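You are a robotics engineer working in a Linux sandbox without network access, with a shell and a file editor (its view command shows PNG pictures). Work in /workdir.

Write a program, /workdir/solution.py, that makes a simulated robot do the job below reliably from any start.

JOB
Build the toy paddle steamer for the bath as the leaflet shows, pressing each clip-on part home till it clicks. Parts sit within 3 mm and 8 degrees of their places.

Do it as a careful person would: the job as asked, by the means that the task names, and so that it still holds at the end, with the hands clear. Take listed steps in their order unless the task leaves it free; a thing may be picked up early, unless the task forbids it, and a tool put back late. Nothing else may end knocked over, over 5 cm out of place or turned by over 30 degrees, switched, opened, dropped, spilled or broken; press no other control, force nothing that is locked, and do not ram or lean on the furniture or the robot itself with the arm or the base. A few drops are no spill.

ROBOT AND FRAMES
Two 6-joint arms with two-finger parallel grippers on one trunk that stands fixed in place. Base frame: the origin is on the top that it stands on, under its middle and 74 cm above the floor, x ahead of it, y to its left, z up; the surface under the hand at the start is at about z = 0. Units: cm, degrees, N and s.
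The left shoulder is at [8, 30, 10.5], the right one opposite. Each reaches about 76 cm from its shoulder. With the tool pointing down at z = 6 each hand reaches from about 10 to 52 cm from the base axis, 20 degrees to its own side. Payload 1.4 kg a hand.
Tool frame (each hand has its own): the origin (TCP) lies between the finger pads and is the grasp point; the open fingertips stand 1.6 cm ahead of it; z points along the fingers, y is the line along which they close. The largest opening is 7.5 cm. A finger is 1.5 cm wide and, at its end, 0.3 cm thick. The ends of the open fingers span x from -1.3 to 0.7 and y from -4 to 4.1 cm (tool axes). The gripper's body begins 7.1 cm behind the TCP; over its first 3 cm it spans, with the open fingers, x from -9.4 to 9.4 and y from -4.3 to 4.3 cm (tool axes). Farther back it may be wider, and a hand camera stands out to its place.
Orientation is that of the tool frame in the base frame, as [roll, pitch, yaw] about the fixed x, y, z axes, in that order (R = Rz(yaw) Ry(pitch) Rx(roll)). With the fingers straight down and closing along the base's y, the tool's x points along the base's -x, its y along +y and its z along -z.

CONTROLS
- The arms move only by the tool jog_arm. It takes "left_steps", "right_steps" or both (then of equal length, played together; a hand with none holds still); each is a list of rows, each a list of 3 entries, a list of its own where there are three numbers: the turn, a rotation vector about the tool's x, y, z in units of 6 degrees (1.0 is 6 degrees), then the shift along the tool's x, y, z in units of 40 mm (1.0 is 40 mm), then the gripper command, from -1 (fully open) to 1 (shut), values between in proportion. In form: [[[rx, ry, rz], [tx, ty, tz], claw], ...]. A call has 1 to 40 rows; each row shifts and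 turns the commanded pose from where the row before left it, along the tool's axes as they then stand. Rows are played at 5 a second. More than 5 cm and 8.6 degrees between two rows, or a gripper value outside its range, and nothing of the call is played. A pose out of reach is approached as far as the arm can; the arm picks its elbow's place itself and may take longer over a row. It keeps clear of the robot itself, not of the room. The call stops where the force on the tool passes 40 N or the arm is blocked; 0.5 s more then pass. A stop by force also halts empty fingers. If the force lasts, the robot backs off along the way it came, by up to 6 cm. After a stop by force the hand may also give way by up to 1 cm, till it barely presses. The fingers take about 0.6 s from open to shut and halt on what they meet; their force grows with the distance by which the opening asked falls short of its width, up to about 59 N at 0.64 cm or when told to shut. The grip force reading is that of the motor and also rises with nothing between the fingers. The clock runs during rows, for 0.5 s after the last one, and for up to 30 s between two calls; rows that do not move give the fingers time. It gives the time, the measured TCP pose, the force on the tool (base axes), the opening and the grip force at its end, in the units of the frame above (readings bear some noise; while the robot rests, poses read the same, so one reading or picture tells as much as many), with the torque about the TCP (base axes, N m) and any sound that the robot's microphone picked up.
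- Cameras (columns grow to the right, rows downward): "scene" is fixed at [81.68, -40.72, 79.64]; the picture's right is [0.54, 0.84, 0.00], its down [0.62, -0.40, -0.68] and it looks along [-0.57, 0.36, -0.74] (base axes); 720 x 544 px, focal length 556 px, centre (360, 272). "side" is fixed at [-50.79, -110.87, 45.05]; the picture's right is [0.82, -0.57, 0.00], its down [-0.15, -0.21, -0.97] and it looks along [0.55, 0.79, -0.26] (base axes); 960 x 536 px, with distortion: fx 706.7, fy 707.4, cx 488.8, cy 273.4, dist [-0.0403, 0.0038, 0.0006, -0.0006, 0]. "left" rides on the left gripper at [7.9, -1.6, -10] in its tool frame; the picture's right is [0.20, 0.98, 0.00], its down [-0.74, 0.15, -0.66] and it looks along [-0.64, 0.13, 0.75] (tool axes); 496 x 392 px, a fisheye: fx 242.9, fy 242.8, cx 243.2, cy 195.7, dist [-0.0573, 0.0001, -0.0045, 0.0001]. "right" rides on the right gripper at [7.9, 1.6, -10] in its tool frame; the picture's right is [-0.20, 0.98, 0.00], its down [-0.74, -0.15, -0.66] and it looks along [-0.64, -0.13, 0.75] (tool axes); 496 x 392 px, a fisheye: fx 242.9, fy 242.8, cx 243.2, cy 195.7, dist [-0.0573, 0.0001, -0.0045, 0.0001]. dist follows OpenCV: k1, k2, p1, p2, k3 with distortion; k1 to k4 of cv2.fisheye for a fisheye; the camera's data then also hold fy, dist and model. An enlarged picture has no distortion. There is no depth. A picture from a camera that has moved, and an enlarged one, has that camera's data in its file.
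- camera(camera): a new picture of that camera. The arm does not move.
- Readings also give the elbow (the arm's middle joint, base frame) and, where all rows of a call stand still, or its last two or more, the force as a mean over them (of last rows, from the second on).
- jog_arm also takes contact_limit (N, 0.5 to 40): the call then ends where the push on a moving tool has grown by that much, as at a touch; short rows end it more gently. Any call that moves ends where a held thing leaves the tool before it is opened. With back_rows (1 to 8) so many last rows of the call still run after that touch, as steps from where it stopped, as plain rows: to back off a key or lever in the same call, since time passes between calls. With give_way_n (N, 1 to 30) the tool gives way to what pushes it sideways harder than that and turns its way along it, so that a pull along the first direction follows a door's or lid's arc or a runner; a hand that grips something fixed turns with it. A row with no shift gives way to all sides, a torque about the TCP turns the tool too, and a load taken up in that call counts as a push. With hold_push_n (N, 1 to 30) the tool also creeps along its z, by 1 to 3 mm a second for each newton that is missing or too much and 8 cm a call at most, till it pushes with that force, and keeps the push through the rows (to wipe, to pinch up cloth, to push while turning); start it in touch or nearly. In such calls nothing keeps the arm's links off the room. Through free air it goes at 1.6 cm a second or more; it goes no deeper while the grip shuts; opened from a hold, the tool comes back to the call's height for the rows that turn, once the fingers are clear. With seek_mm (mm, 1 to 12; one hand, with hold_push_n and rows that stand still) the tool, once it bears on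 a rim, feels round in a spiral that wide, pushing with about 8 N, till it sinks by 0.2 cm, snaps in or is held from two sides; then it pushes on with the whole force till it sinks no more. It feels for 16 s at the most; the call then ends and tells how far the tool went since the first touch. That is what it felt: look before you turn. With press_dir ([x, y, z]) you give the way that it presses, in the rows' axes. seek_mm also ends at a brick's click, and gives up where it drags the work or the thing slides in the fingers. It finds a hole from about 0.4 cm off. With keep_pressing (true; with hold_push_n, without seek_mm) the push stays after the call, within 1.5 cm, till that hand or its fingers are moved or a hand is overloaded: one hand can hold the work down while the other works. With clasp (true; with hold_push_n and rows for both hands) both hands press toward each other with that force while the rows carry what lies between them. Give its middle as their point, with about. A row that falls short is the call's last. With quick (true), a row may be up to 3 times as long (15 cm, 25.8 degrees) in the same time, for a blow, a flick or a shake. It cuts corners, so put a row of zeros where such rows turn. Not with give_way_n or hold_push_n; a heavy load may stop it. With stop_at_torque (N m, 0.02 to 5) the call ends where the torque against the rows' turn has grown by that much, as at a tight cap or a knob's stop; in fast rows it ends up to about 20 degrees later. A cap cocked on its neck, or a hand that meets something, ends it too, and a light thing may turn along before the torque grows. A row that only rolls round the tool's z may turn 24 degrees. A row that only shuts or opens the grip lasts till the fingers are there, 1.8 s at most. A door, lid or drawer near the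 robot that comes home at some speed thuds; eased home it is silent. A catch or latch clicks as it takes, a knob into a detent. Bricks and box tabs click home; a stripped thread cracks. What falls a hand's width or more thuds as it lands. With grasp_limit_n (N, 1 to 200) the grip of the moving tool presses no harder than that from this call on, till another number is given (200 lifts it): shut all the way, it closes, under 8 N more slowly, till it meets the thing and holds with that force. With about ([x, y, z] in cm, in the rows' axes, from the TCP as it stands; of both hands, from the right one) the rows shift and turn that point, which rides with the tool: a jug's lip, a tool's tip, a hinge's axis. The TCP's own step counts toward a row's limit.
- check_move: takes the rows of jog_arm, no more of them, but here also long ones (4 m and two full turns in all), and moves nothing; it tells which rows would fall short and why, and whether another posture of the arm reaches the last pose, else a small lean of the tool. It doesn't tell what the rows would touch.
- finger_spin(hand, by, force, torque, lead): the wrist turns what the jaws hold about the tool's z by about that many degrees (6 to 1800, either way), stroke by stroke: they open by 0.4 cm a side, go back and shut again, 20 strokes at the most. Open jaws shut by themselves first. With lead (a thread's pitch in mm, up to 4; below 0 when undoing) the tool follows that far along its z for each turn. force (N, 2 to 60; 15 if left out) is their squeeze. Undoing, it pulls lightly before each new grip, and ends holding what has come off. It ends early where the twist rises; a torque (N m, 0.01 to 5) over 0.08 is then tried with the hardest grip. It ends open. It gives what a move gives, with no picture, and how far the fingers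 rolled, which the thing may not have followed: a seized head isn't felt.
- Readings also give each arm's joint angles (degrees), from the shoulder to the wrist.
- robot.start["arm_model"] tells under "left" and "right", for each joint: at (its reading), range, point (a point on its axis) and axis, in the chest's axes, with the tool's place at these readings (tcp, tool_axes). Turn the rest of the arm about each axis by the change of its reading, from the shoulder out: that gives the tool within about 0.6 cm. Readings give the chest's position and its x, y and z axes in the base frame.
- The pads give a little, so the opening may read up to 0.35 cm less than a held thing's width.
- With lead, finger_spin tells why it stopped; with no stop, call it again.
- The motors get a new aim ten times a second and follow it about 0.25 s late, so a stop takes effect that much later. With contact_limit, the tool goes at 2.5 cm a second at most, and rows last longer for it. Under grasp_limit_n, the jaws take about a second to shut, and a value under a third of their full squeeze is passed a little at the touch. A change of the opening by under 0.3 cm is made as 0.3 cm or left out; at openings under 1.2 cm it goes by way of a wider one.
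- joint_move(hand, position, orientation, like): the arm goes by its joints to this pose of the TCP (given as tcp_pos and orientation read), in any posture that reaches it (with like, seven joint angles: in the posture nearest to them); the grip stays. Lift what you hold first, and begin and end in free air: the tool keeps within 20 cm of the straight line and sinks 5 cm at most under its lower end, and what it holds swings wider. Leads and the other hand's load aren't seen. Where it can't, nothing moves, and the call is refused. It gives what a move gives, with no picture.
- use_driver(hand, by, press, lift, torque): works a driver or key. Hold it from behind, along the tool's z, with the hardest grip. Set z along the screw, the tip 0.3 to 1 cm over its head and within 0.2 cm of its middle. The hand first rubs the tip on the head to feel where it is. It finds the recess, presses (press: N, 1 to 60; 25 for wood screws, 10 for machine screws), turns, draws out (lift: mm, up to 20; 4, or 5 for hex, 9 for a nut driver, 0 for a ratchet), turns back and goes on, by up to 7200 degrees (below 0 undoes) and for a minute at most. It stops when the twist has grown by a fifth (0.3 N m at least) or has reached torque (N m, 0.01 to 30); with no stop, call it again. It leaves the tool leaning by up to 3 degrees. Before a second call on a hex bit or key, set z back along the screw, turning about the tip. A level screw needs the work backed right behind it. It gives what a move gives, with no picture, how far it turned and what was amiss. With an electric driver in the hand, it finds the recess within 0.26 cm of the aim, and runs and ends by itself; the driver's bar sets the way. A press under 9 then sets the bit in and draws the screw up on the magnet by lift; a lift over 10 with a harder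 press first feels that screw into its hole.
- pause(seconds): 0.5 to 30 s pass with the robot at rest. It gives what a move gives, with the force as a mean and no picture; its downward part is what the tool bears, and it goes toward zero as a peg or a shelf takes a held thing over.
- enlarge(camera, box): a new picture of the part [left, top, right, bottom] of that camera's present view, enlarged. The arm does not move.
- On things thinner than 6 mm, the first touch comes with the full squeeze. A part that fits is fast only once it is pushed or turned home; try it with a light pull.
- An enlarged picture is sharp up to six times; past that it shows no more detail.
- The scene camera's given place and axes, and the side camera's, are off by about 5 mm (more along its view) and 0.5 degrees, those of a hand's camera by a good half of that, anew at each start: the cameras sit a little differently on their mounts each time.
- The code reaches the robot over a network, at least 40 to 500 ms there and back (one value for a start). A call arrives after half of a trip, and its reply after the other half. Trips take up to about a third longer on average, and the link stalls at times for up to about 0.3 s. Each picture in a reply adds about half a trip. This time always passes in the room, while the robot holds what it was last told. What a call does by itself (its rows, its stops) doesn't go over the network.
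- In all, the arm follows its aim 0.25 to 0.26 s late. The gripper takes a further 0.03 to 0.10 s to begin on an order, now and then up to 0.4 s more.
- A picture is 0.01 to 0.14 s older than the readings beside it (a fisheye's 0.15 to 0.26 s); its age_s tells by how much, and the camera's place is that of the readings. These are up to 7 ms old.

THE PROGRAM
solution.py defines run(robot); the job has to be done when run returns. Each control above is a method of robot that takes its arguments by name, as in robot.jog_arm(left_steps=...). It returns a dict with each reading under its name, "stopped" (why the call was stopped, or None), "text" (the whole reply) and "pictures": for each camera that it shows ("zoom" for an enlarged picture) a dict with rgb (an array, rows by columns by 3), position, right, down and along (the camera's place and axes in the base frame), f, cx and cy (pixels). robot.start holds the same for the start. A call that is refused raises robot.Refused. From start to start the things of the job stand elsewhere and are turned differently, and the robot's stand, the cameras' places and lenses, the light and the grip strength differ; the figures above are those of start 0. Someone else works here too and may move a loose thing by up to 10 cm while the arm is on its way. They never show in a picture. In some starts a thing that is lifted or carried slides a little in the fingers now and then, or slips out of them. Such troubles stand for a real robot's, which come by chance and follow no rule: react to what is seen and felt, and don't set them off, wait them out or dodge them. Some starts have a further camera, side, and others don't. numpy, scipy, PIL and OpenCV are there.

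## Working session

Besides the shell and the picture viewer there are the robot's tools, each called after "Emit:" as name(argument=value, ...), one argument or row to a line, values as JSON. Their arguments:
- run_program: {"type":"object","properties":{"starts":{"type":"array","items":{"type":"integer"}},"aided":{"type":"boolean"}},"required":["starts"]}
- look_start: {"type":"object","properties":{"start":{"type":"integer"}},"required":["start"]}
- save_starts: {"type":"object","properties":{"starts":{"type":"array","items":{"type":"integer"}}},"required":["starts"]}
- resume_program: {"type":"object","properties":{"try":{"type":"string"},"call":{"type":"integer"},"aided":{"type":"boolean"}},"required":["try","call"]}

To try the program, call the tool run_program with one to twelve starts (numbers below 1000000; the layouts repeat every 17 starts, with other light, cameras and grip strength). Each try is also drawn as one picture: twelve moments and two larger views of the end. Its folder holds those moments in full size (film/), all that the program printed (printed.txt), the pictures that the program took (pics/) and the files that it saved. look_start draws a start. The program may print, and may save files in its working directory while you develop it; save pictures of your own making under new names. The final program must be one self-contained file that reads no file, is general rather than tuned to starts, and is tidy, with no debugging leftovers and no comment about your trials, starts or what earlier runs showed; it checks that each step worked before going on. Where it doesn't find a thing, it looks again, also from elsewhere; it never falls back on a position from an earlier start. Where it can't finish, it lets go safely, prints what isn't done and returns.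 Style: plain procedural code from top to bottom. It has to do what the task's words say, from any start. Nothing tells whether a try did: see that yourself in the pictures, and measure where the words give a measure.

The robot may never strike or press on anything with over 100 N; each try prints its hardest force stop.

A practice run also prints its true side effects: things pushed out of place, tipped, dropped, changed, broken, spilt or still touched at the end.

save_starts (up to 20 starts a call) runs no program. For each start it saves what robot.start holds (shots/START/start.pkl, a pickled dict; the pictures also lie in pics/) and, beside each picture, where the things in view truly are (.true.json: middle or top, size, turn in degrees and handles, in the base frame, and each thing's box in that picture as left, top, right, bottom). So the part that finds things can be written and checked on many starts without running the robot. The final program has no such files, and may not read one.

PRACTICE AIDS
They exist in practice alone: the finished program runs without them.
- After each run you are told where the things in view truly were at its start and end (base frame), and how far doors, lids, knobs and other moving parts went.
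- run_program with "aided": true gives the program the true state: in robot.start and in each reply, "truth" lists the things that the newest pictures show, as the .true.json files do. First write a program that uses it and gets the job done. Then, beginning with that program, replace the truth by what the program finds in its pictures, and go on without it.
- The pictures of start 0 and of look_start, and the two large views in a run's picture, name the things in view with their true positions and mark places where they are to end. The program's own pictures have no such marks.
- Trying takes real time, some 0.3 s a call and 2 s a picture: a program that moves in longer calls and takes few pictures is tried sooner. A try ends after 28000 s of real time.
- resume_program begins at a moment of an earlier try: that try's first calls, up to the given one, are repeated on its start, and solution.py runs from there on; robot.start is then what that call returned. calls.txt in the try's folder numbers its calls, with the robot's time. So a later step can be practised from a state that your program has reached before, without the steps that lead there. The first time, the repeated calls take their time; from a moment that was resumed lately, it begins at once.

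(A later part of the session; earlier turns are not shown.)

```bash
cd /workdir && cat p/60_grasp.py p/63_close.py
```

```text
# ---------------------------------------------------------------- choosing how to take and turn a part

# Where a part may be pinched: the point, the turn about z of the closing line from y, and the width there.
BITES = dict(
    motor=[((0, 0, z), turn, width) for z in (1.6, 2.3) for turn, width in ((0, 2.8), (90, 3.2))],
    ballast=[((0, 0, 1.19), 0, 2.58)],
    shaft=[((0, 0, 0), 90, 1.7)],
    deck=[((0.4, 0, 1.0), 0, 3.93)],
    mast=[((0, 0, 4.5), 0, 1.19), ((0, 0, 7.0), 0, 0.69)],
    lantern=[((0, 0, 2.6), 0, 1.7), ((0, 0, 1.4), 0, 1.37)],
    barrel=[((0, 0, 1.29), 0, 1.7), ((0, 0, 1.75), 0, 1.7)],
    knob=[((0, 0, 2.15), 0, 0.55), ((0, 0, 2.09), 90, 2.8), ((0, 0, 0.75), 90, 1.2), ((0, 0, 0.75), 0, 1.2)],
    cabin=[((x, 0, 1.9), 0, 4.9) for x in (-1.5, 0, 1.5)],
    guard=[((0, 0, 1.1), 0, 2.3), ((0, 0, 2.6), 90, 0.88), ((0, 0, 2.6), 0, 0.88)],
    wheelhouse=[((0, 0, 1.3), 0, 3.38), ((0, 0, 1.3), 90, 2.58)],
    funnel=[((0, 0, 2.3), 0, 2.05), ((0, 0, 3.4), 0, 2.09)],
    ring=[((0, 0, 0.39), 0, 2.59)],
    roof=[((0, 0, 0.42), 0, 3.58)],
    basket=[((0, 0, 0.9), 0, 2.28)],
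    flag=[((0, 0, 1.1), turn, 1.39) for turn in (0, 30, -30, 45, -45, 60, -60)])

# Points of the finger's pad in the tool's x and z, and how far each lies from the pad's edge.
PADS = ((0, 0.65, 0.62), (0, 1.0, 0.33), (0.28, 1.0, 0.33), (-0.55, 1.0, 0.33), (0.42, 1.14, 0.19), (-0.05, 1.14, 0.19),
        (-0.62, 1.14, 0.19))
ROOM_TO_TAKE, ROOM_TO_LEAVE = 1.0, 0.6
HOVER, RUN_UP = 0.35, 1.2


@cache
def grasps(kind):
    """The tool's poses in the part's frame, the width that each holds, and a price for being less sure."""
    found = []
    for point, turn, width in BITES[kind]:
        for half in (0,) if kind in ROUND else (0, 180):
            for a in range(0, 360, 5):
                R = rz(turn + half) @ ry(a)
                found += [(pose(R, point - R @ (x, 0, z)), width, 0.22 / inset + 0.15 / width) for x, z, inset in PADS]
    return tuple(np.array(column) for column in zip(*found))


@cache
def twins(kind):
    """The moves of a part in its own frame that make no difference to it."""
    turns = SYMMETRIES[kind]
    if kind in ROUND:
        turns = [R @ rz(a) for R in turns for a in range(0, 360, 15)]
    middle = SHAPES[kind]["middle"] * (0, 0, 1)
    return np.array([pose(R, middle - R @ middle) for R in turns])


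def levelled(kind, T):
    """T, with a part that spins freely spun so that a line to close along is level."""
    if kind == "shaft":
        return T @ pose(ry(np.degrees(np.arctan2(T[2, 0], T[2, 2]))))
    if kind in ROUND:
        return T @ pose(rz(np.degrees(np.arctan2(T[2, 1], T[2, 0]))))
    return T


def hand_prices(arm, field, tools, openings, lift):
    """The price of having the hand at each pose and of lifting it from there; infinite where it can't be done."""
    q, prices = posture(arm, tools), np.full(len(tools), np.inf)
    k = np.flatnonzero(leeway(q) > 1)
    free = np.minimum(leeway(q[k]), leeway(posture(arm, shift(0, 0, lift) @ tools[k])))
    fits = (free > 1) & (hand_clearance(field, tools[k], openings[k], HAND[:16]) > 0.04)
    k, free = k[fits], free[fits]
    gap = np.minimum(hand_clearance(field, tools[k], openings[k]), arm_clearance(field, frames_of(arm, q[k])))
    k, free, gap = k[gap > 0.04], free[gap > 0.04], gap[gap > 0.04]
    far = np.maximum(norm(tools[k, :2, 3] - arm["shoulder"][:2, 3]) - 40, 0)
    prices[k] = 0.06 / gap + 2.5 / (free + 2) + 0.004 * far ** 2 + 0.4 * (1 + tools[k, 2, 2])
    return prices


def seating_prices(arm, tools, point):
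    """What is added where a part is to be seated at the point: for a low view, and for a push that bends the wrist."""
    sight = unit(point - (tools @ mount(arm))[:, :3, 3])
    lever = jacobian(arm, np.tile(point, (len(tools), 1)), posture(arm, tools))[:, 2, 3:]
    return 2.5 * (1 + sight[:, 2]) ** 2 + (lever ** 2).sum(1) / 200


def grip_prices(world, field, kind, poses, step=None):
    """For poses of a part that differ only in place and heading: the price of each grasp with each hand.

    With a step, the poses are on its seat. Gives the prices and the twins that they hold for, by pose, hand and grasp.
    """
    G, width, price = grasps(kind)
    lift, spare = (step["entry"] + HOVER + RUN_UP, ROOM_TO_LEAVE) if step else (2.0, ROOM_TO_TAKE)
    T = (poses[0] @ twins(kind))[:, None] @ G
    twin, g = np.nonzero((T[..., 2, 2] < -0.2) & (np.abs(T[..., 2, 1]) < 0.6))
    T = T[twin, g]
    floor = apply(poses[0], SHAPES[kind]["V"])[:, 2].min()
    own = hand_clearance(own_field(kind, poses[0], -99 if step or len(poses) == 1 else floor), T, width[g] + ROOM_TO_TAKE)
    twin, g, T, own = (a[own > 0.03] for a in (twin, g, T, own))
    base = price[g] * (1.5 if step else 1) + (T[:, 2, 1] / 0.45) ** 2 + 0.02 / own
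    prices, best = np.full((len(poses), 2, len(G)), np.inf, np.float32), np.zeros((len(poses), 2, len(G)), np.int8)
    for s, P in enumerate(poses):
        tools = P @ inv(poses[0]) @ T
        for h, arm in enumerate(world["arms"].values()):
            total = base + hand_prices(arm, field, tools, width[g] + spare, lift)
            order = np.flatnonzero(total < np.inf)
            if step:
                total[order] += seating_prices(arm, tools[order], P[:3, 3])
            order = order[np.argsort(-total[order])]
            prices[s, h, g[order]], best[s, h, g[order]] = total[order], twin[order]
    return prices, best


# The directions in a part's frame that point up when it lies on its side.
LYING = dict(knob=[(0, 1, -0.225)], flag=[(0.225, 1, 0), (0.225, -1, 0)], lantern=[(1, 0, 0.065)],
             wheelhouse=[(0, 1, 0), (1, 0, 0)], cabin=[(0, 1, 0), (0, -1, 0)], guard=[(0, 1, 0)], motor=[(0, 1, 0)],
             shaft=[], deck=[], ring=[])


def rests(kind):
    """The ways in which a part can stand or lie on a flat top at z = 0: upright first."""
    V, middle = SHAPES[kind]["V"], SHAPES[kind]["middle"] * (0, 0, 1)
    turns = [turn_between(unit(up), UP) for up in [UP] + LYING.get(kind, [(1, 0, 0)])]
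    return [levelled(kind, pose(R, -np.r_[(R @ middle)[:2], (V @ R[2]).min()])) for R in turns]


def free_spots(world, field, kind, shunned, number=9):
    """Flat, empty places on the board or the table where a part can be set down, spread well apart and from a point."""
    ring = RINGS[min(np.searchsorted(RINGS * CELL, SHAPES[kind]["radius"] + 1.2), len(RINGS) - 1)]
    high = field["layers"][..., list(RINGS).index(ring)]
    low = cv2.erode(world["ground"], np.ones((2 * ring + 1, 2 * ring + 1), np.uint8))
    tall = cv2.distanceTransform((field["layers"][..., 0] < 1.8).astype(np.uint8), cv2.DIST_L2, 3) * CELL
    i, j = (5 * a for a in np.nonzero(((high - low < 0.02) & (high < 1))[::5, ::5]))
    spots = np.c_[CORNER + CELL * (np.c_[i, j] + 0.5), high[i, j]]
    reach = np.array([norm(spots[:, :2] - arm["shoulder"][:2, 3]) for arm in world["arms"].values()]).min(0)
    worth = np.minimum(tall[i, j], 7) - 0.25 * np.abs(reach - 34) + 2 * spots[:, 2]
    worth[(spots[:, 0] < 12) | (spots[:, 0] > 52) | (np.abs(apply(inv(world["boat"]), spots)[:, 0]) > 37)] = -99
    worth[tall[i, j] < SHAPES[kind]["radius"] + 1] = -99
    if shunned is not None:
        worth[norm(spots - shunned) < 12] = -99
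    chosen = []
    while len(chosen) < number and len(worth) and worth.max() > -50:
        chosen.append(spots[worth.argmax()])
        worth[norm(spots - chosen[-1]) < 8] = -99
    return chosen


def stopovers(world, field, part, step, aside):
    """Yields groups of poses in which a part may be let go on its way, each with the step if they are on its pin."""
    kind = part["kind"]
    full = 360 // min(len(SYMMETRIES[kind]), 2)
    if kind in ("knob", "flag") and not aside:
        yield [seat_of(world, step) @ pose(rz(a)) for a in range(15, full, 15)], step
    spots = free_spots(world, field, kind, middle_of(kind, part["T"]) if aside else None)
    for k, rest in enumerate(rests(kind) if spots else ()):
        headings = range(0, 360, 20) if k else (0, 7) if kind in ROUND else range(0, full, 20)
        yield [pose(rz(a), spot) @ rest for spot in spots for a in headings], None


def plan_move(world, part, step, aside=False):
    """The first move of the cheapest way to get a part to its seat, with stopovers where they help; or nothing.

    With aside, the part is only to be put out of the way, ready for its step.
    """
    kind, field = part["kind"], room(world, part)
    ends, steps, start = [seat_of(world, step)], [step], levelled(kind, part["T"])
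    (take,), (taken,) = grip_prices(world, field, kind, [start])
    prices, placed = grip_prices(world, room(world, part, step) if aside else field, kind, ends, step)
    take, first = take + part["failed"], prices + (np.inf if aside else 0)
    if np.isinf(take.min()):
        return None
    for poses, on_pin in stopovers(world, field, part, step, aside):
        if (take + first).min() < (5 if len(ends) == 1 else 11):
            break
        ends, steps = ends + poses, steps + [on_pin] * len(poses)
        prices, placed = (np.concatenate(both) for both in
                          zip((prices, placed), grip_prices(world, field, kind, poses, on_pin)))
        first = np.concatenate([prices[:1], prices[1:] + np.inf])
        for _ in range(3):
            first[1:] = prices[1:] + 0.5 + (prices[1:] + first.min(0)).min((1, 2), keepdims=True)
        first[0] += np.inf if aside else 0
    total = take + first
    s, h, g = np.unravel_index(total.argmin(), total.shape)
    if np.isinf(total[s, h, g]):
        return None
    note("plan", kind, "take %.2f (best %.2f) put %.2f total %.2f (seat best %.2f)" % (take[h, g], take.min(), prices[s, h, g], total[s, h, g], prices[0].min()), "h", h, "g", g // 504, g // 7 % 72 * 5, g % 7, "end", s, len(ends), ends[s][:3, 3], ends[s][2, 2])  #DEV
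    return dict(part=part, arm=list(world["arms"].values())[h], grasp=grasps(kind)[0][g], width=grasps(kind)[1][g],
                start=start @ twins(kind)[taken[h, g]], end=ends[s] @ twins(kind)[placed[s, h, g]],
                step=steps[s], last=s == 0, price=total[s, h, g], arms=list(world["arms"].values()))


def seat_of(world, step):
    """The pose in which the step's part is home."""
    return world["boat"] @ shift(*step["seat"])


def take_price(world, part, field):
    return grip_prices(world, field, part["kind"], [levelled(part["kind"], part["T"])])[0].min()
# ---------------------------------------------------------------- seeing parts from close by

def black_end_found(view, result, prior, others):
    """A funnel's outline is nearly the same either way round: this is the fit whose colours match."""
    shape = SHAPES["funnel"]
    T = result["T"] @ pose(rx(180), 2 * shape["middle"])
    if colour_match(view, shape, T, others)[0] < colour_match(view, shape, result["T"], others)[0] + 0.1:
        return result
    note("FUNNEL FLIPPED")  #DEV
    return fit([view], [(shape, HERE)], T, prior, 0.15, others, count=500)


def refit(view, kind, T, prior, reach, others, turn=180):
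    """Fits a part that is expected at T; if need be, also further afield and turned by up to turn. Gives the fit, or nothing."""
    shape, point = SHAPES[kind], middle_of(kind, T)
    start = shift(*slide(view, [(shape, T)], others, reach)) @ T
    results = [fit([view], [(shape, HERE)], S, prior, r, others, mean=T) for S, r in ((T, 0.5 * reach), (start, 0.2))]
    result = max(results, key=lambda r: r["support"])
    if result["support"] < 0.6:
        looks = (T @ twins(kind))[:, :3, :3].reshape(-1, 9)
        found = search(view, kind, point, 1 + 1.5 * reach,
                       lambda R: (R.reshape(-1, 9) @ looks.T).max(1) > 0.99 + 2 * np.cos(np.radians(turn)), others, 0.7)
        if found["score"] > GOOD and found["support"] > result["support"] + 0.05 and alike(kind, found["T"], T, 9, turn + 1):
            result = found
    if result["points"] > 30:
        result = fit([view], [(shape, HERE)], result["T"], prior * 0.5, 0.06, others, count=500, rounds=2)
        result["T"] = nearest_twin(kind, result["T"], T)
    if kind == "funnel":
        result = black_end_found(view, result, prior, others)
    note("refit", kind, "support %.2f n %d" % (result["support"], result["points"]),  #DEV
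         np.degrees(difference(result["T"], T, shape["middle"])[:3]), difference(result["T"], T, shape["middle"])[3:])  #DEV
    show("refit_" + kind, view, [(shape, result["T"])], others)  #DEV
    return result if result["support"] > 0.45 and result["points"] > 30 else None


def lose(part, T):
    """Forgets the pose of a part that isn't where it was thought to be, at T."""
    note("LOST", part["kind"])  #DEV
    part.update(T=None, seated=False, fast=False, last=middle_of(part["kind"], T), failed=0)


def look_at(world, arm, part, reach):
    """Renews the pose of a loose part from where the hand is, or forgets it. Tells whether it was seen."""
    kind, others = part["kind"], jaws(arm) + bodies(world, part)
    view = hand_view(arm, middle_of(kind, part["T"]), SHAPES[kind]["radius"] + 2 * reach + 0.5)
    keep("at_" + kind, view, others, kind=kind, expected=part["T"], tool=tool(arm), reach=reach, boat=world["boat"])  #DEV
    free = refit(view, kind, part["T"], spread(5, (reach, reach, 0.3)), reach, others)
    if free:
        resting = rested(world, view, kind, free, others) or free
        deeper = middle_of(kind, free["T"]) - middle_of(kind, resting["T"])
        trust = 1 if resting["support"] > free["support"] + 0.02 else 0.7 * np.exp(-(norm(deeper) / 0.7) ** 4)
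        part["T"] = shift(*deeper * (1 - trust)) @ resting["T"]
    elif shown(view, kind, part["T"], others) > 0.4:
        lose(part, part["T"])
    return bool(free)


def look_round(world, arm, point, without):
    """Takes the hand's bearings, and renews the poses of the loose parts next to the point that are in plain view."""
    view = hand_view(arm, point, 40)
    locate(world, arm, view, landmarks_of(world), point)
    for part in loose_parts(world):
        kind = part["kind"]
        if (part is not without and norm(apply(part["T"], skin(kind)[:200]) - point).min() < SHAPES[without["kind"]]["radius"] + 3
                and shown(view, kind, part["T"], jaws(arm) + bodies(world, part)) > 0.75):
            look_at(world, arm, part, 0.8)


def look_in_hand(world, arm):
    """Renews the pose of the held part in the hand. Tells whether it was seen there.

    Unless the part has slid, its distance from the camera is a blend of what is seen and of how it was taken.
    """
    part, T = arm["held"], tool(arm)
    kind, axes = part["kind"], np.kron(np.eye(2), T[:3, :3])
    expected = T @ part["grip"]
    view, others = hand_view(arm, middle_of(kind, expected), SHAPES[kind]["radius"] + 1.5), jaws(arm)[:3] + bodies(world)
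    keep("hand_" + kind, view, others, kind=kind, expected=expected, tool=T, gap=arm["gap"], bite=part["bite"], hand=arm["hand"])  #DEV
    prior = axes @ spread((0.2, 3, 0.2), (0.1, 0.04, 0.1)) @ axes.T
    result = arm["gap"] > 0.2 and refit(view, kind, expected, prior, 0.4, others, 35 if kind == "ballast" else 100)
    if result:
        off, sight = apply(T, part["taken"]) - middle_of(kind, result["T"]), unit(middle_of(kind, expected) - view["T"][:3, 3])
        trust = np.exp(-(norm(np.cross(off, sight)) / 0.25) ** 4 - (off @ sight / 0.5) ** 4)
        back = sight * (off @ sight) * trust * (0.65 if kind in ("ballast", "motor") else 0.4)
        part["grip"] = inv(T) @ shift(*back) @ result["T"]
    return bool(result)


def settled(world, arm, view, part):
    """The pose that a seated part has within its play."""
    kind = part["kind"]
    prior = spread((1.5, 1.5, 0.1) if kind == "mast" else (0.3, 0.3, 1), (0.07, 0.07, 0.03))
    result = fit([view], [(SHAPES[kind], HERE)], part["T"], prior, 0.15, jaws(arm) + bodies(world, part), np.zeros(3),
                 count=600, rounds=2)
    note("   settled", kind, "%.2f n %d" % (result["support"], result["points"]), np.degrees(difference(result["T"], part["T"], np.zeros(3))[:3]), difference(result["T"], part["T"], np.zeros(3))[3:])  #DEV
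    return result["T"] if result["support"] > 0.45 else part["T"]


def look_at_boat(world, arm, base, point, radius, loaded=False):
    """Gives the move by which a seated part, the base, is seen off its nominal pose.

    The hand takes its bearings from the picture, unless it is loaded and bends; then the bend is part of the move.
    """
    view, move = hand_view(arm, point, radius), HERE
    marks = landmarks_of(world) if radius > 12 else boat_marks(world)
    if loaded or not locate(world, arm, view, marks, point):
        for reach in (0.5, 0.1):
            result = fit([view], marks, move, spread(1, 0.4), reach, hiding(world, arm, marks), point, HERE, 600, 2)
            move = result["T"] if result["support"] > 0.3 else move
        note("   boat support %.2f" % result["support"], np.degrees(difference(move, HERE, point)[:3]), difference(move, HERE, point)[3:])  #DEV
        show("loaded", view, [(s, move @ T) for s, T in marks], hiding(world, arm, marks))  #DEV
        view["T"] = inv(move) @ view["T"]
    return move @ settled(world, arm, view, base) @ inv(base["T"])


def right_side_up(world, part):
    """The ballast is nearly a cube: a look square onto its upper face tells which way its short side lies."""
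    shape, top = SHAPES["ballast"], part["T"][:3, np.abs(part["T"][2, :3]).argmax()]
    arm = view_from_above(world, middle_of("ballast", part["T"]), 2, facing=top * np.sign(top[2]))
    if look_at(world, arm, part, 0.8):
        view, others = hand_view(arm, middle_of("ballast", part["T"]), 3), jaws(arm) + bodies(world, part)
        turned = [part["T"] @ pose(R, shape["middle"] - R @ shape["middle"]) for R in (rx(0), rx(90), ry(90))]
        results = [fit([view], [(shape, HERE)], T, spread((0.7, 0.7, 5), 0.5), 0.3, others, count=500, rounds=4) for T in turned]
        note("   ballast sides", [(round(float(r["support"]), 2), round(float(r["T"][2, 2]), 2)) for r in results], unit(view["T"][:3, 3] - part["T"][:3, 3]))  #DEV
        part["T"] = turned[np.argmax([result["support"] for result in results])]
        look_at(world, arm, part, 0.3)
```

```bash
cd /workdir && cat sm.py | head -40; cat lg.sh; for s in 1 4 7 9 10; do echo "== $s"; grep -E "RESULT|MISS|PUT BACK|LOST|NO PLAN|FIND|BLOCKED" runs/025_start$s/log.txt | cut -c1-90 | head -90 | awk '{printf "%s | ", $0} END {print ""}' | sed 's/  */ /g' | cut -c1-3500; done
```

```text
# sm.py RUN [starts]: one line per step
import sys,glob,re
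for d in sorted(glob.glob('/workdir/runs/%s_start*'%sys.argv[1]),key=lambda d:int(d.split('start')[1])):
    if sys.argv[2:] and d.split('start')[1] not in sys.argv[2:]: continue
    print('==',d.split('/')[-1]);cur=None;out=[]
    for l in open(d+'/log.txt'):
        m=re.match(r'\s*([\d.]+) #(\d+) c\d+ (.*)',l)
        if not m: continue
        t,n,x=float(m[1]),int(m[2]),m[3].strip()
        if x.startswith('STEP'): cur=['%d %s:'%(t,x.split()[2])];out.append(cur)
        if cur is None: continue
        if x.startswith('plan '): w=x.split();cur.append(('P' if w[1] in cur[0] else 'p'+w[1][:4])+'%.0f'%float(w[9])+('' if ' end 0 ' in x else 's'))
        elif x.startswith('MISS'): cur.append('m')
        elif x.startswith('SEEK'): cur.append('S')
        elif x.startswith('LOST'): cur.append('LOST-'+x.split()[1][:4])
        elif x.startswith('BLOCKED'): cur.append('BLK')
        elif x.startswith('NO PLAN'): cur.append('NP')
        elif x.startswith('PUT BACK'): cur.append('PB')
        elif x.startswith('closed'): cur.append('g' if abs(float(x.split()[2])-float(x.split()[4]))<.35 else 'G!')
        elif x.startswith('IS ON'): cur.append('on?')
        elif x.startswith('press plan'): cur.append('PRESS')
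        elif x.startswith('RESULT'): cur.append('OK' if 'True' in x else 'FAIL')
        elif x.startswith('Traceback'): cur.append('CRASH')
        elif x.startswith('ODD'):
            if 'snap' in x: cur.append('SNAP')
            if 'pop' in x and 'heard: pop' in x: cur.append('POP')
            if 'out of reach' in x: cur.append('oor')
            if 'thud' in x: cur.append('THUD')
            if not x.endswith('None'): cur.append('STOP@%d'%t)
    for c in out:
        c=' '.join(c);print('  ',c[:190])
#!/bin/bash
# lg.sh RUN from to [extra -v pattern]
f=$(ls -d runs/*$1 | tail -1)/log.txt
awk -v a=${2:-0} -v b=${3:-99999} '$1+0>=a && $1+0<=b' $f | grep -v "ODD jog_arm [0-9]* ..stops so far[^,]*, the hardest at [0-9]* N.. ..stops so far.. None\|  pic \|rested\|candidate\|travel.*short 0\|travel.*short [1-9]${4:+\|$4}" | sed -E 's/ c[0-9]+ / /; s/\[ +/[/g; s/  +/ /g' | cut -c1-${W:-170}
== 1
 228.1 #151 c25 MISS motor 1 bias [ 0. 0.01 -0.01] | 255.4 #161 c25 MISS motor 2 bias [ 0.01 0.04 -0.03] | 293.2 #190 c27 RESULT motor True clicks 0 | 309.0 #194 c32 NO PLAN ballast | 313.4 #198 c33 NO PLAN ballast | 378.3 #230 c36 MISS ballast 1 bias [ 0.04 -0.33 -0.12] | 407.3 #241 c37 MISS ballast 2 bias [ 0.09 -0.67 -0.21] | 442.9 #265 c38 RESULT ballast True clicks 0 | 570.7 #352 c45 RESULT shaft True clicks 0 | 608.2 #379 c48 MISS deck 1 bias [ 0.02 0.11 -0.1 ] | 632.5 #400 c49 RESULT deck True clicks 0 | 661.8 #421 c50 PRESS RESULT deck False | 722.2 #465 c55 RESULT mast True clicks 0 | 750.0 #486 c57 PRESS RESULT mast False | 857.8 #554 c69 RESULT lantern True clicks 0 | 888.4 #574 c71 PRESS RESULT lantern False | 1014.8 #653 c82 RESULT barrel True clicks 0 | 1042.8 #674 c83 PRESS RESULT barrel False | 1112.0 #713 c87 RESULT knob True clicks 0 | 1152.0 #733 c88 PRESS RESULT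 knob False | 1303.8 #846 c99 RESULT cabin True clicks 0 | 1334.4 #867 c101 PRESS RESULT cabin False | 1442.5 #937 c112 RESULT guard True clicks 0 | 1477.6 #958 c113 PRESS RESULT guard False | 1572.8 #1021 c120 RESULT guard True clicks 0 | 1599.1 #1041 c121 PRESS RESULT guard False | 1619.8 #1052 c122 BLOCKED on the way down | 1651.5 #1065 c123 BLOCKED on the way down | 1698.5 #1093 c126 MISS wheelhouse 1 bias [0. 0. 0.] | 1730.1 #1105 c128 MISS wheelhouse 2 bias [-0.42 0.06 0.21] | 1761.8 #1117 c130 MISS wheelhouse 3 bias [-0.75 0.12 0.34] | 1801.1 #1133 c132 MISS wheelhouse 4 bias [-0.61 0.1 0.29] | 1840.2 #1149 c135 MISS wheelhouse 5 bias [-0.61 0.1 0.29] | 1925.9 #1206 c143 MISS wheelhouse 1 bias [0. 0. 0.] | 1954.1 #1216 c145 MISS wheelhouse 2 bias [-0.03 0. 0.03] | 1985.4 #1228 c146 MISS wheelhouse 3 bias [-0.2 0.03 0.21] | 2013.8 #1238 c148 MISS wheelhouse 4 bias [-0.22 0.04 0.22] | 2045.6 #1250 c149 MISS wheelhouse 5 bias [-0.26 0.04 0.26] | 2073.9 #1260 c150 MISS wheelhouse 6 bias [-0.31 0.05 0.31] | 2076.0 #1261 c150 PUT BACK wheelhouse 0.17 | 2138.7 #1307 c154 MISS wheelhouse 1 bias [-0.16 0.02 0.16] | 2170.3 #1319 c156 MISS wheelhouse 2 bias [-0.17 0.02 0.16] | 2199.1 #1329 c157 MISS wheelhouse 3 bias [-0.26 0.04 0.25] | 2230.7 #1341 c159 MISS wheelhouse 4 bias [-0.27 0.04 0.26] | 2262.5 #1353 c160 MISS wheelhouse 5 bias [-0.26 0.04 0.25] | 2294.5 #1365 c162 MISS wheelhouse 6 bias [-0.22 0.03 0.22] | 2296.5 #1366 c162 PUT BACK wheelhouse 0.18 | 2364.0 #1414 c167 LOST wheelhouse | 2364.0 #1414 c167 FIND wheelhouse [ 41.43 -11.05 9.73] | 2557.4 #1535 c195 FIND wheelhouse None | 2723.8 #1646 c220 RESULT wheelhouse False clicks 0 | 2786.3 #1685 c227 LOST funnel | 2786.3 #1685 c227 FIND funnel [41.5 -7.65 10.54] | 2815.8 #1700 c239 BLOCKED on the way down | 2836.3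 #1705 c248 LOST funnel | 2836.3 #1705 c248 FIND funnel [32.71 -8.98 1.89] | 2868.9 #1718 c259 BLOCKED on the way down | 2891.0 #1725 c269 LOST funnel | 2891.0 #1725 c269 FIND funnel [32.52 -8.79 1.86] | 2928.8 #1737 c284 LOST funnel | 2928.8 #1737 c284 FIND funnel [ 39.26 -22.66 1.93] | 2959.9 #1752 c293 BLOCKED on the way down | 2961.3 #1753 c293 RESULT funnel False clicks 0 | 2982.2 #1763 c301 LOST funnel | 2982.2 #1763 c301 FIND funnel [ 36.32 -17.19 1.91] | 3099.6 #1832 c317 BLOCKED on the way down | 3167.7 #1870 c325 MISS funnel 1 bias [0. 0. 0.] | 3214.9 #1893 c328 RESULT funnel False clicks 0 | 3232.4 #1897 c330 LOST ring | 3232.4 #1897 c330 FIND ring [23.73 10.77 1.29] | 3294.0 #1939 c337 LOST ring | 3294.0 #1939 c337 FIND ring [47.02 -7.18 7.73] | 3344.7 #1963 c345 LOST ring | 3354.7 
== 4
 199.7 #152 c32 RESULT motor True clicks 0 | 289.1 #216 c42 RESULT ballast True clicks 0 | 393.6 #291 c49 RESULT shaft True clicks 0 | 429.7 #321 c51 MISS deck 1 bias [0. 0. 0.] | 459.0 #347 c52 RESULT deck True clicks 0 | 483.6 #367 c53 PRESS RESULT deck False | 515.1 #392 c56 MISS mast 1 bias [-0.17 -0.02 0.22] | 536.6 #412 c57 RESULT mast True clicks 0 | 560.8 #432 c58 PRESS RESULT mast False | 617.6 #470 c61 RESULT lantern True clicks 0 | 645.9 #490 c63 PRESS RESULT lantern False | 751.7 #554 c81 RESULT barrel True clicks 0 | 777.4 #575 c82 PRESS RESULT barrel False | 860.8 #626 c91 MISS knob 1 bias [0.02 0. 0. ] | 983.5 #717 c99 MISS knob 1 bias [ 0.23 -0.05 -0.21] | 1047.5 #775 c104 RESULT knob True clicks 0 | 1079.0 #797 c105 PRESS RESULT knob False | 1097.1 #810 c107 PUT BACK cabin 0.12 | 1160.7 #862 c111 RESULT cabin True clicks 0 | 1186.4 #882 c113 PRESS RESULT cabin False | 1295.2 #950 c121 RESULT guard True clicks 0 | 1327.3 #971 c123 PRESS RESULT guard False | 1451.7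 #1064 c133 RESULT guard True clicks 0 | 1477.1 #1084 c135 PRESS RESULT guard False | 1516.6 #1112 c138 MISS wheelhouse 1 bias [-0.04 -0.25 0.27] | 1543.9 #1122 c139 MISS wheelhouse 2 bias [-0.03 -0.15 0.16] | 1577.7 #1136 c141 MISS wheelhouse 3 bias [-0.03 -0.18 0.19] | 1611.5 #1150 c143 MISS wheelhouse 4 bias [-0.03 -0.22 0.24] | 1645.4 #1164 c145 MISS wheelhouse 5 bias [-0.02 -0.14 0.15] | 1679.3 #1178 c147 MISS wheelhouse 6 bias [-0.04 -0.27 0.3 ] | 1680.9 #1179 c147 PUT BACK wheelhouse 0.18 | 1732.0 #1213 c151 MISS wheelhouse 1 bias [-0.24 0.04 0.26] | 1756.4 #1221 c152 MISS wheelhouse 2 bias [-0.37 0.07 0.39] | 1787.2 #1233 c154 MISS wheelhouse 3 bias [-0.37 0.07 0.39] | 1821.3 #1247 c156 MISS wheelhouse 4 bias [-0.43 0.08 0.46] | 1852.1 #1259 c158 MISS wheelhouse 5 bias [-0.4 0.07 0.4 ] | 1882.6 #1271 c159 MISS wheelhouse 6 bias [-0.38 0.07 0.39] | 1884.3 #1272 c160 PUT BACK wheelhouse 0.20 | 1887.9 #1275 c160 LOST wheelhouse | 1887.9 #1275 c160 FIND wheelhouse [ 33.39 -35.99 7.94] | 1968.5 #1333 c167 MISS wheelhouse 1 bias [-0.15 0.02 0.16] | 2005.1 #1349 c169 MISS wheelhouse 2 bias [-0.15 0.02 0.16] | 2044.8 #1367 c172 MISS wheelhouse 3 bias [-0.15 0.02 0.16] | 2081.4 #1383 c174 MISS wheelhouse 4 bias [-0.15 0.02 0.16] | 2121.0 #1401 c177 MISS wheelhouse 5 bias [-0.15 0.02 0.16] | 2161.0 #1419 c180 MISS wheelhouse 6 bias [-0.15 0.02 0.16] | 2162.8 #1420 c180 PUT BACK wheelhouse 0.18 | 2233.3 #1473 c184 MISS wheelhouse 1 bias [-0.23 0.03 0.23] | 2257.6 #1481 c185 MISS wheelhouse 2 bias [-0.23 0.03 0.23] | 2293.1 #1499 c188 MISS wheelhouse 3 bias [-0.23 0.03 0.23] | 2323.9 #1517 c190 MISS wheelhouse 4 bias [-0.23 0.03 0.23] | 2345.0 #1531 c192 MISS wheelhouse 5 bias [-0.23 0.03 0.23] | 2375.3 #1543 c194 MISS wheelhouse 6 bias [-0.23 0.03 0.23] | 2377.0 #1544 c194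 PUT BACK wheelhouse 0.18 | 2393.4 #1553 c195 LOST wheelhouse | 2393.4 #1553 c195 FIND wheelhouse [ 30.95 -40.89 15.58] | 2430.5 #1574 c202 PUT BACK wheelhouse 0.22 | 2444.7 #1583 c203 LOST wheelhouse | 2444.7 #1583 c203 FIND wheelhouse [ 37.47 -35. 17.04] | 2478.3 #1605 c207 PUT BACK wheelhouse 0.28 | 2498.3 #1614 c208 LOST wheelhouse | 2498.3 #1614 c208 FIND wheelhouse [ 32.9 -45. 22.01] | 2536.6 #1643 c214 BLOCKED on the way down | 2537.8 #1644 c214 RESULT wheelhouse False clicks 0 | 2590.9 #1678 c218 MISS funnel 1 bias [0. 0. 0.] | 2617.9 #1690 c220 MISS funnel 2 bias [ 0.05 0.01 -0.2 ] | 2642.6 #1698 c221 MISS funnel 3 bias [ 0.08 0. -0.26] | 2683.7 #1716 c224 MISS funnel 4 bias [ 0.04 -0. -0
== 7
 162.7 #158 c33 RESULT motor True clicks 0 | 269.3 #225 c52 NO PLAN ballast | 279.2 #230 c54 NO PLAN ballast | 315.1 #244 c60 RESULT ballast False clicks 0 | 367.9 #283 c63 RESULT shaft True clicks 0 | 408.1 #310 c65 MISS deck 1 bias [ 0.01 0.09 -0.08] | 429.1 #331 c67 RESULT deck True clicks 0 | 457.5 #351 c68 PRESS RESULT deck False | 479.0 #369 c70 LOST mast | 479.0 #369 c70 FIND mast [42.85 -9.8 13.19] | 832.0 #651 c119 FIND mast None | 993.4 #816 c152 LOST mast | 993.4 #816 c152 FIND mast [50.9 20.42 1.87] | 1233.0 #1020 c189 LOST mast | 1233.0 #1020 c189 FIND mast [47.73 23.07 3.7 ] | 1585.2 #1311 c240 RESULT mast False clicks 0 | 1640.1 #1350 c243 RESULT lantern True clicks 0 | 1666.2 #1370 c245 PRESS RESULT lantern False | 1714.5 #1407 c249 RESULT barrel True clicks 0 | 1746.4 #1427 c251 PRESS RESULT barrel False | 1852.0 #1506 c258 RESULT knob True clicks 0 | 1878.3 #1526 c259 PRESS RESULT knob False | 2153.9 #1776 c281 RESULT cabin True clicks 0 | 2181.2 #1795 c282 PRESS RESULT cabin False | 2224.1 #1830 c287 RESULT guard True clicks 0 | 2248.0 #1846 c288 LOST guard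 | 2248.0 #1846 c288 PRESS RESULT guard False | 2248.0 #1846 c288 FIND guard [48.31 0.05 6.75] | 2637.0 #2157 c341 RESULT guard True clicks 0 | 2660.4 #2177 c342 PRESS RESULT guard False | 2693.8 #2203 c345 MISS wheelhouse 1 bias [-0.23 0.03 0.23] | 2717.5 #2211 c345 MISS wheelhouse 2 bias [-0.36 0.04 0.33] | 2747.1 #2223 c347 MISS wheelhouse 3 bias [-0.29 0.04 0.27] | 2776.8 #2235 c348 MISS wheelhouse 4 bias [-0.31 0.04 0.29] | 2806.5 #2247 c350 MISS wheelhouse 5 bias [-0.39 0.05 0.35] | 2836.2 #2259 c352 MISS wheelhouse 6 bias [-0.38 0.05 0.33] | 2837.8 #2260 c352 PUT BACK wheelhouse 0.18 | 2890.7 #2300 c356 MISS wheelhouse 1 bias [-0.18 0.02 0.16] | 2929.1 #2318 c359 MISS wheelhouse 2 bias [-0.18 0.02 0.16] | 2967.4 #2336 c361 MISS wheelhouse 3 bias [-0.18 0.02 0.16] | 3005.8 #2354 c364 MISS wheelhouse 4 bias [-0.18 0.02 0.16] | 3044.3 #2372 c366 MISS wheelhouse 5 bias [-0.18 0.02 0.16] | 3082.9 #2390 c369 MISS wheelhouse 6 bias [-0.18 0.02 0.16] | 3084.4 #2391 c369 PUT BACK wheelhouse 0.20 | 3152.5 #2444 c373 MISS wheelhouse 1 bias [0. 0. 0.] | 3191.0 #2462 c375 MISS wheelhouse 2 bias [0. 0. 0.] | 3229.4 #2480 c378 MISS wheelhouse 3 bias [0. 0. 0.] | 3267.8 #2498 c380 MISS wheelhouse 4 bias [0. 0. 0.] | 3305.9 #2516 c383 MISS wheelhouse 5 bias [0. 0. 0.] | 3344.4 #2534 c385 MISS wheelhouse 6 bias [0. 0. 0.] | 3346.1 #2535 c385 PUT BACK wheelhouse 0.19 | 3402.3 #2580 c388 BLOCKED on the way down | 3419.3 #2592 c389 BLOCKED on the way down | 3442.1 #2605 c390 BLOCKED on the way down | 3460.4 #2618 c391 BLOCKED on the way down | 3511.7 #2654 c394 MISS wheelhouse 1 bias [-0.06 -0.33 0.29] | 3549.8 #2672 c396 MISS wheelhouse 2 bias [-0.06 -0.33 0.29] | 3587.8 #2690 c399 MISS wheelhouse 3 bias [-0.06 -0.33 0.29] | 3620.3 #2704 c400 MISS wheelhouse 4 bias [-0.06 -0.33 0.29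] | 3643.5 #2712 c401 MISS wheelhouse 5 bias [-0.06 -0.33 0.29] | 3672.8 #2724 c402 MISS wheelhouse 6 bias [-0.06 -0.33 0.29] | 3674.5 #2725 c403 PUT BACK wheelhouse 0.19 | 3728.5 #2779 c404 LOST wheelhouse | 3728.5 #2779 c404 RESULT wheelhouse False clicks 0 | 3728.5 #2779 c404 FIND wheelhouse [20.54 4.19 2.51] | 3817.1 #2839 c412 MISS funnel 1 bias [0. 0. 0.] | 3854.0 #2863 c416 LOST funnel | 3854.0 #2863 c416 FIND funnel [42.81 -0.56 10.54] | 4046.0 #2963 c432 LOST funnel | 4046.0 #2963 c432 FIND funnel None | 4070.1 #2976 c434 FIND funnel [42.81 -0.56 10.54] | 4111.4 #3002 c444 MISS funnel 1 bias 
== 9
 180.3 #130 c24 RESULT motor True clicks 0 | 214.6 #154 c25 MISS ballast 1 bias [ 0.04 -0.32 -0.13] | 243.2 #175 c26 RESULT ballast True clicks 0 | 297.2 #213 c29 RESULT shaft True clicks 0 | 363.9 #254 c32 RESULT deck True clicks 0 | 390.5 #273 c33 PRESS RESULT deck False | 437.8 #309 c36 RESULT mast True clicks 0 | 464.1 #329 c37 PRESS RESULT mast False | 572.8 #392 c48 RESULT lantern True clicks 0 | 603.4 #412 c49 PRESS RESULT lantern False | 609.0 #416 c51 LOST barrel | 609.0 #416 c51 FIND barrel [37.47 27.47 2.2 ] | 684.5 #452 c57 MISS barrel 1 bias [-0.01 0.01 -0.11] | 716.4 #464 c58 MISS barrel 2 bias [-0.01 0.01 -0.17] | 745.8 #474 c59 MISS barrel 3 bias [-0.02 0.01 -0.21] | 788.5 #492 c62 MISS barrel 4 bias [-0.02 0. -0.2 ] | 831.2 #510 c64 MISS barrel 5 bias [0.01 0.01 0.1 ] | 952.6 #576 c72 RESULT barrel True clicks 0 | 983.0 #598 c74 PRESS RESULT barrel False | 1050.5 #636 c81 LOST knob | 1050.5 #636 c81 FIND knob [40.06 20.37 0.42] | 1080.0 #644 c102 NO PLAN knob | 1111.6 #651 c121 NO PLAN knob | 1116.3 #655 c122 NO PLAN knob | 1121.4 #659 c123 RESULT knob False clicks 0 | 1375.3 #851 c141 RESULT cabin True clicks 0 | 1402.3 #871 c143 PRESS RESULT cabin False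 | 1481.0 #915 c154 PUT BACK guard 0.20 | 1613.7 #998 c166 RESULT guard True clicks 0 | 1644.5 #1018 c167 PRESS RESULT guard False | 1794.7 #1114 c178 RESULT guard True clicks 0 | 1821.9 #1134 c180 PRESS RESULT guard False | 1867.4 #1163 c183 MISS wheelhouse 1 bias [-0.2 0.03 0.19] | 1892.9 #1171 c184 MISS wheelhouse 2 bias [-0.26 0.05 0.25] | 1924.8 #1183 c186 MISS wheelhouse 3 bias [-0.27 0.05 0.25] | 1953.4 #1193 c187 MISS wheelhouse 4 bias [-0.29 0.05 0.27] | 1985.4 #1205 c189 MISS wheelhouse 5 bias [-0.37 0.07 0.33] | 2013.9 #1215 c190 MISS wheelhouse 6 bias [-0.36 0.06 0.33] | 2016.0 #1216 c190 PUT BACK wheelhouse 0.19 | 2066.0 #1250 c193 MISS wheelhouse 1 bias [-0.2 0.04 0.23] | 2101.3 #1264 c195 MISS wheelhouse 2 bias [-0.24 0.05 0.28] | 2133.3 #1276 c197 MISS wheelhouse 3 bias [-0.21 0.04 0.24] | 2168.8 #1290 c199 MISS wheelhouse 4 bias [-0.2 0.04 0.22] | 2197.5 #1300 c200 MISS wheelhouse 5 bias [-0.25 0.05 0.28] | 2229.6 #1312 c201 MISS wheelhouse 6 bias [-0.34 0.07 0.37] | 2231.7 #1313 c202 PUT BACK wheelhouse 0.17 | 2314.3 #1374 c208 NO PLAN wheelhouse | 2321.7 #1378 c209 NO PLAN wheelhouse | 2336.3 #1383 c211 NO PLAN wheelhouse | 2349.5 #1388 c212 RESULT wheelhouse False clicks 0 | 2500.8 #1461 c250 LOST funnel | 2500.8 #1461 c250 FIND funnel [41.91 -7.6 10.54] | 2632.1 #1532 c277 LOST funnel | 2632.1 #1532 c277 FIND funnel [41.91 -7.6 10.54] | 2842.8 #1649 c296 LOST funnel | 2842.8 #1649 c296 FIND funnel [ 29.45 -32.03 1.41] | 2931.8 #1698 c302 LOST funnel | 2931.8 #1698 c302 FIND funnel [41.91 -7.6 10.54] | 3037.6 #1758 c310 RESULT funnel False clicks 0 | 3037.6 #1758 c310 FIND funnel None | 3125.3 #1810 c318 FIND funnel None | 3214.1 #1862 c326 RESULT funnel False clicks 0 | 3268.6 #1883 c335 NO PLAN ring | 3352.1 #1921 c341 MISS ring 1 bias [-0. -0.02 -0.03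] | 3376.1 #1937 c343 MISS ring 2 bias [-0.01 -0.05 -0.11] | 3452.0 #1975 c350 BLOCKED on the way down | 3476.1 #1990 c355 BLOCKED on the way down | 3490.9 #2000 c358 RESULT ring False clicks 0 | 3580.6 #2060 c369 LOST ring | 3580.6 #2060 c369 FIND ring [36.44 -6.76 7.73] | 3622.7 #2081 c376 NO PLAN ring | 3635.5 #2086 c380 NO PLAN ring | 3702.4 #2117 c386 MISS ring 1 bias [-0. 0.02 0.03] | 3734.6 #2129 c387 MISS ring 2 bias [0. 0.1 0.14] | 3773.3 #2156 c391 LOST ring | 3773.3 #2156 c391 FIND ring [36
== 10
 222.2 #147 c31 RESULT motor True clicks 0 | 245.3 #161 c36 PUT BACK ballast 99.00 | 385.5 #248 c53 RESULT ballast True clicks 0 | 435.7 #283 c56 RESULT shaft True clicks 0 | 490.7 #322 c58 RESULT deck True clicks 0 | 517.1 #341 c59 PRESS RESULT deck False | 624.0 #419 c66 RESULT mast True clicks 0 | 650.0 #439 c67 PRESS RESULT mast False | 768.5 #506 c78 RESULT lantern True clicks 0 | 800.1 #526 c79 PRESS RESULT lantern False | 912.9 #591 c92 RESULT barrel True clicks 0 | 940.2 #610 c94 PRESS RESULT barrel False | 1006.1 #648 c97 RESULT knob True clicks 0 | 1043.3 #668 c98 PRESS RESULT knob False | 1100.0 #708 c102 RESULT cabin True clicks 0 | 1126.9 #727 c103 PRESS RESULT cabin False | 1278.9 #815 c118 RESULT guard True clicks 0 | 1307.9 #835 c119 PRESS RESULT guard False | 1378.7 #873 c124 RESULT guard True clicks 0 | 1404.6 #891 c125 PRESS RESULT guard False | 1458.8 #928 c128 RESULT wheelhouse True clicks 0 | 1484.3 #948 c129 PRESS RESULT wheelhouse False | 1543.5 #984 c133 RESULT funnel True clicks 0 | 1573.3 #1004 c135 PRESS RESULT funnel False | 1632.5 #1040 c138 RESULT funnel True clicks 0 | 1661.0 #1059 c140 PRESS RESULT funnel False | 1716.3 #1094 c144 RESULT ring True clicks 0 | 1716.3 #1094 c144 PRESS RESULT ring False | 1769.8 #1129 c147 RESULT ring True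 clicks 0 | 1769.8 #1129 c147 PRESS RESULT ring False | 1824.6 #1163 c150 RESULT roof True clicks 0 | 1852.6 #1183 c151 PRESS RESULT roof False | 1899.2 #1213 c154 MISS basket 1 bias [0. 0. 0.] | 1948.6 #1235 c156 MISS basket 2 bias [0. 0. 0.] | 1981.0 #1257 c158 MISS basket 3 bias [0. 0. 0.] | 2010.7 #1278 c159 MISS basket 4 bias [0. 0. 0.] | 2040.3 #1299 c161 MISS basket 5 bias [0. 0. 0.] | 2069.6 #1320 c162 MISS basket 6 bias [0. 0. 0.] | 2071.8 #1321 c163 PUT BACK basket 0.35 | 2091.2 #1331 c164 LOST basket | 2091.2 #1331 c164 FIND basket [31.56 -5.57 18.62] | 2107.5 #1340 c172 NO PLAN basket | 2122.5 #1344 c179 NO PLAN basket | 2137.7 #1348 c187 NO PLAN basket | 2156.0 #1353 c195 RESULT basket False clicks 0 | 2179.7 #1359 c197 NO PLAN flag | 2219.6 #1372 c199 NO PLAN flag | 2241.7 #1379 c211 NO PLAN flag | 2294.0 #1400 c233 RESULT flag False clicks 0 | 
```

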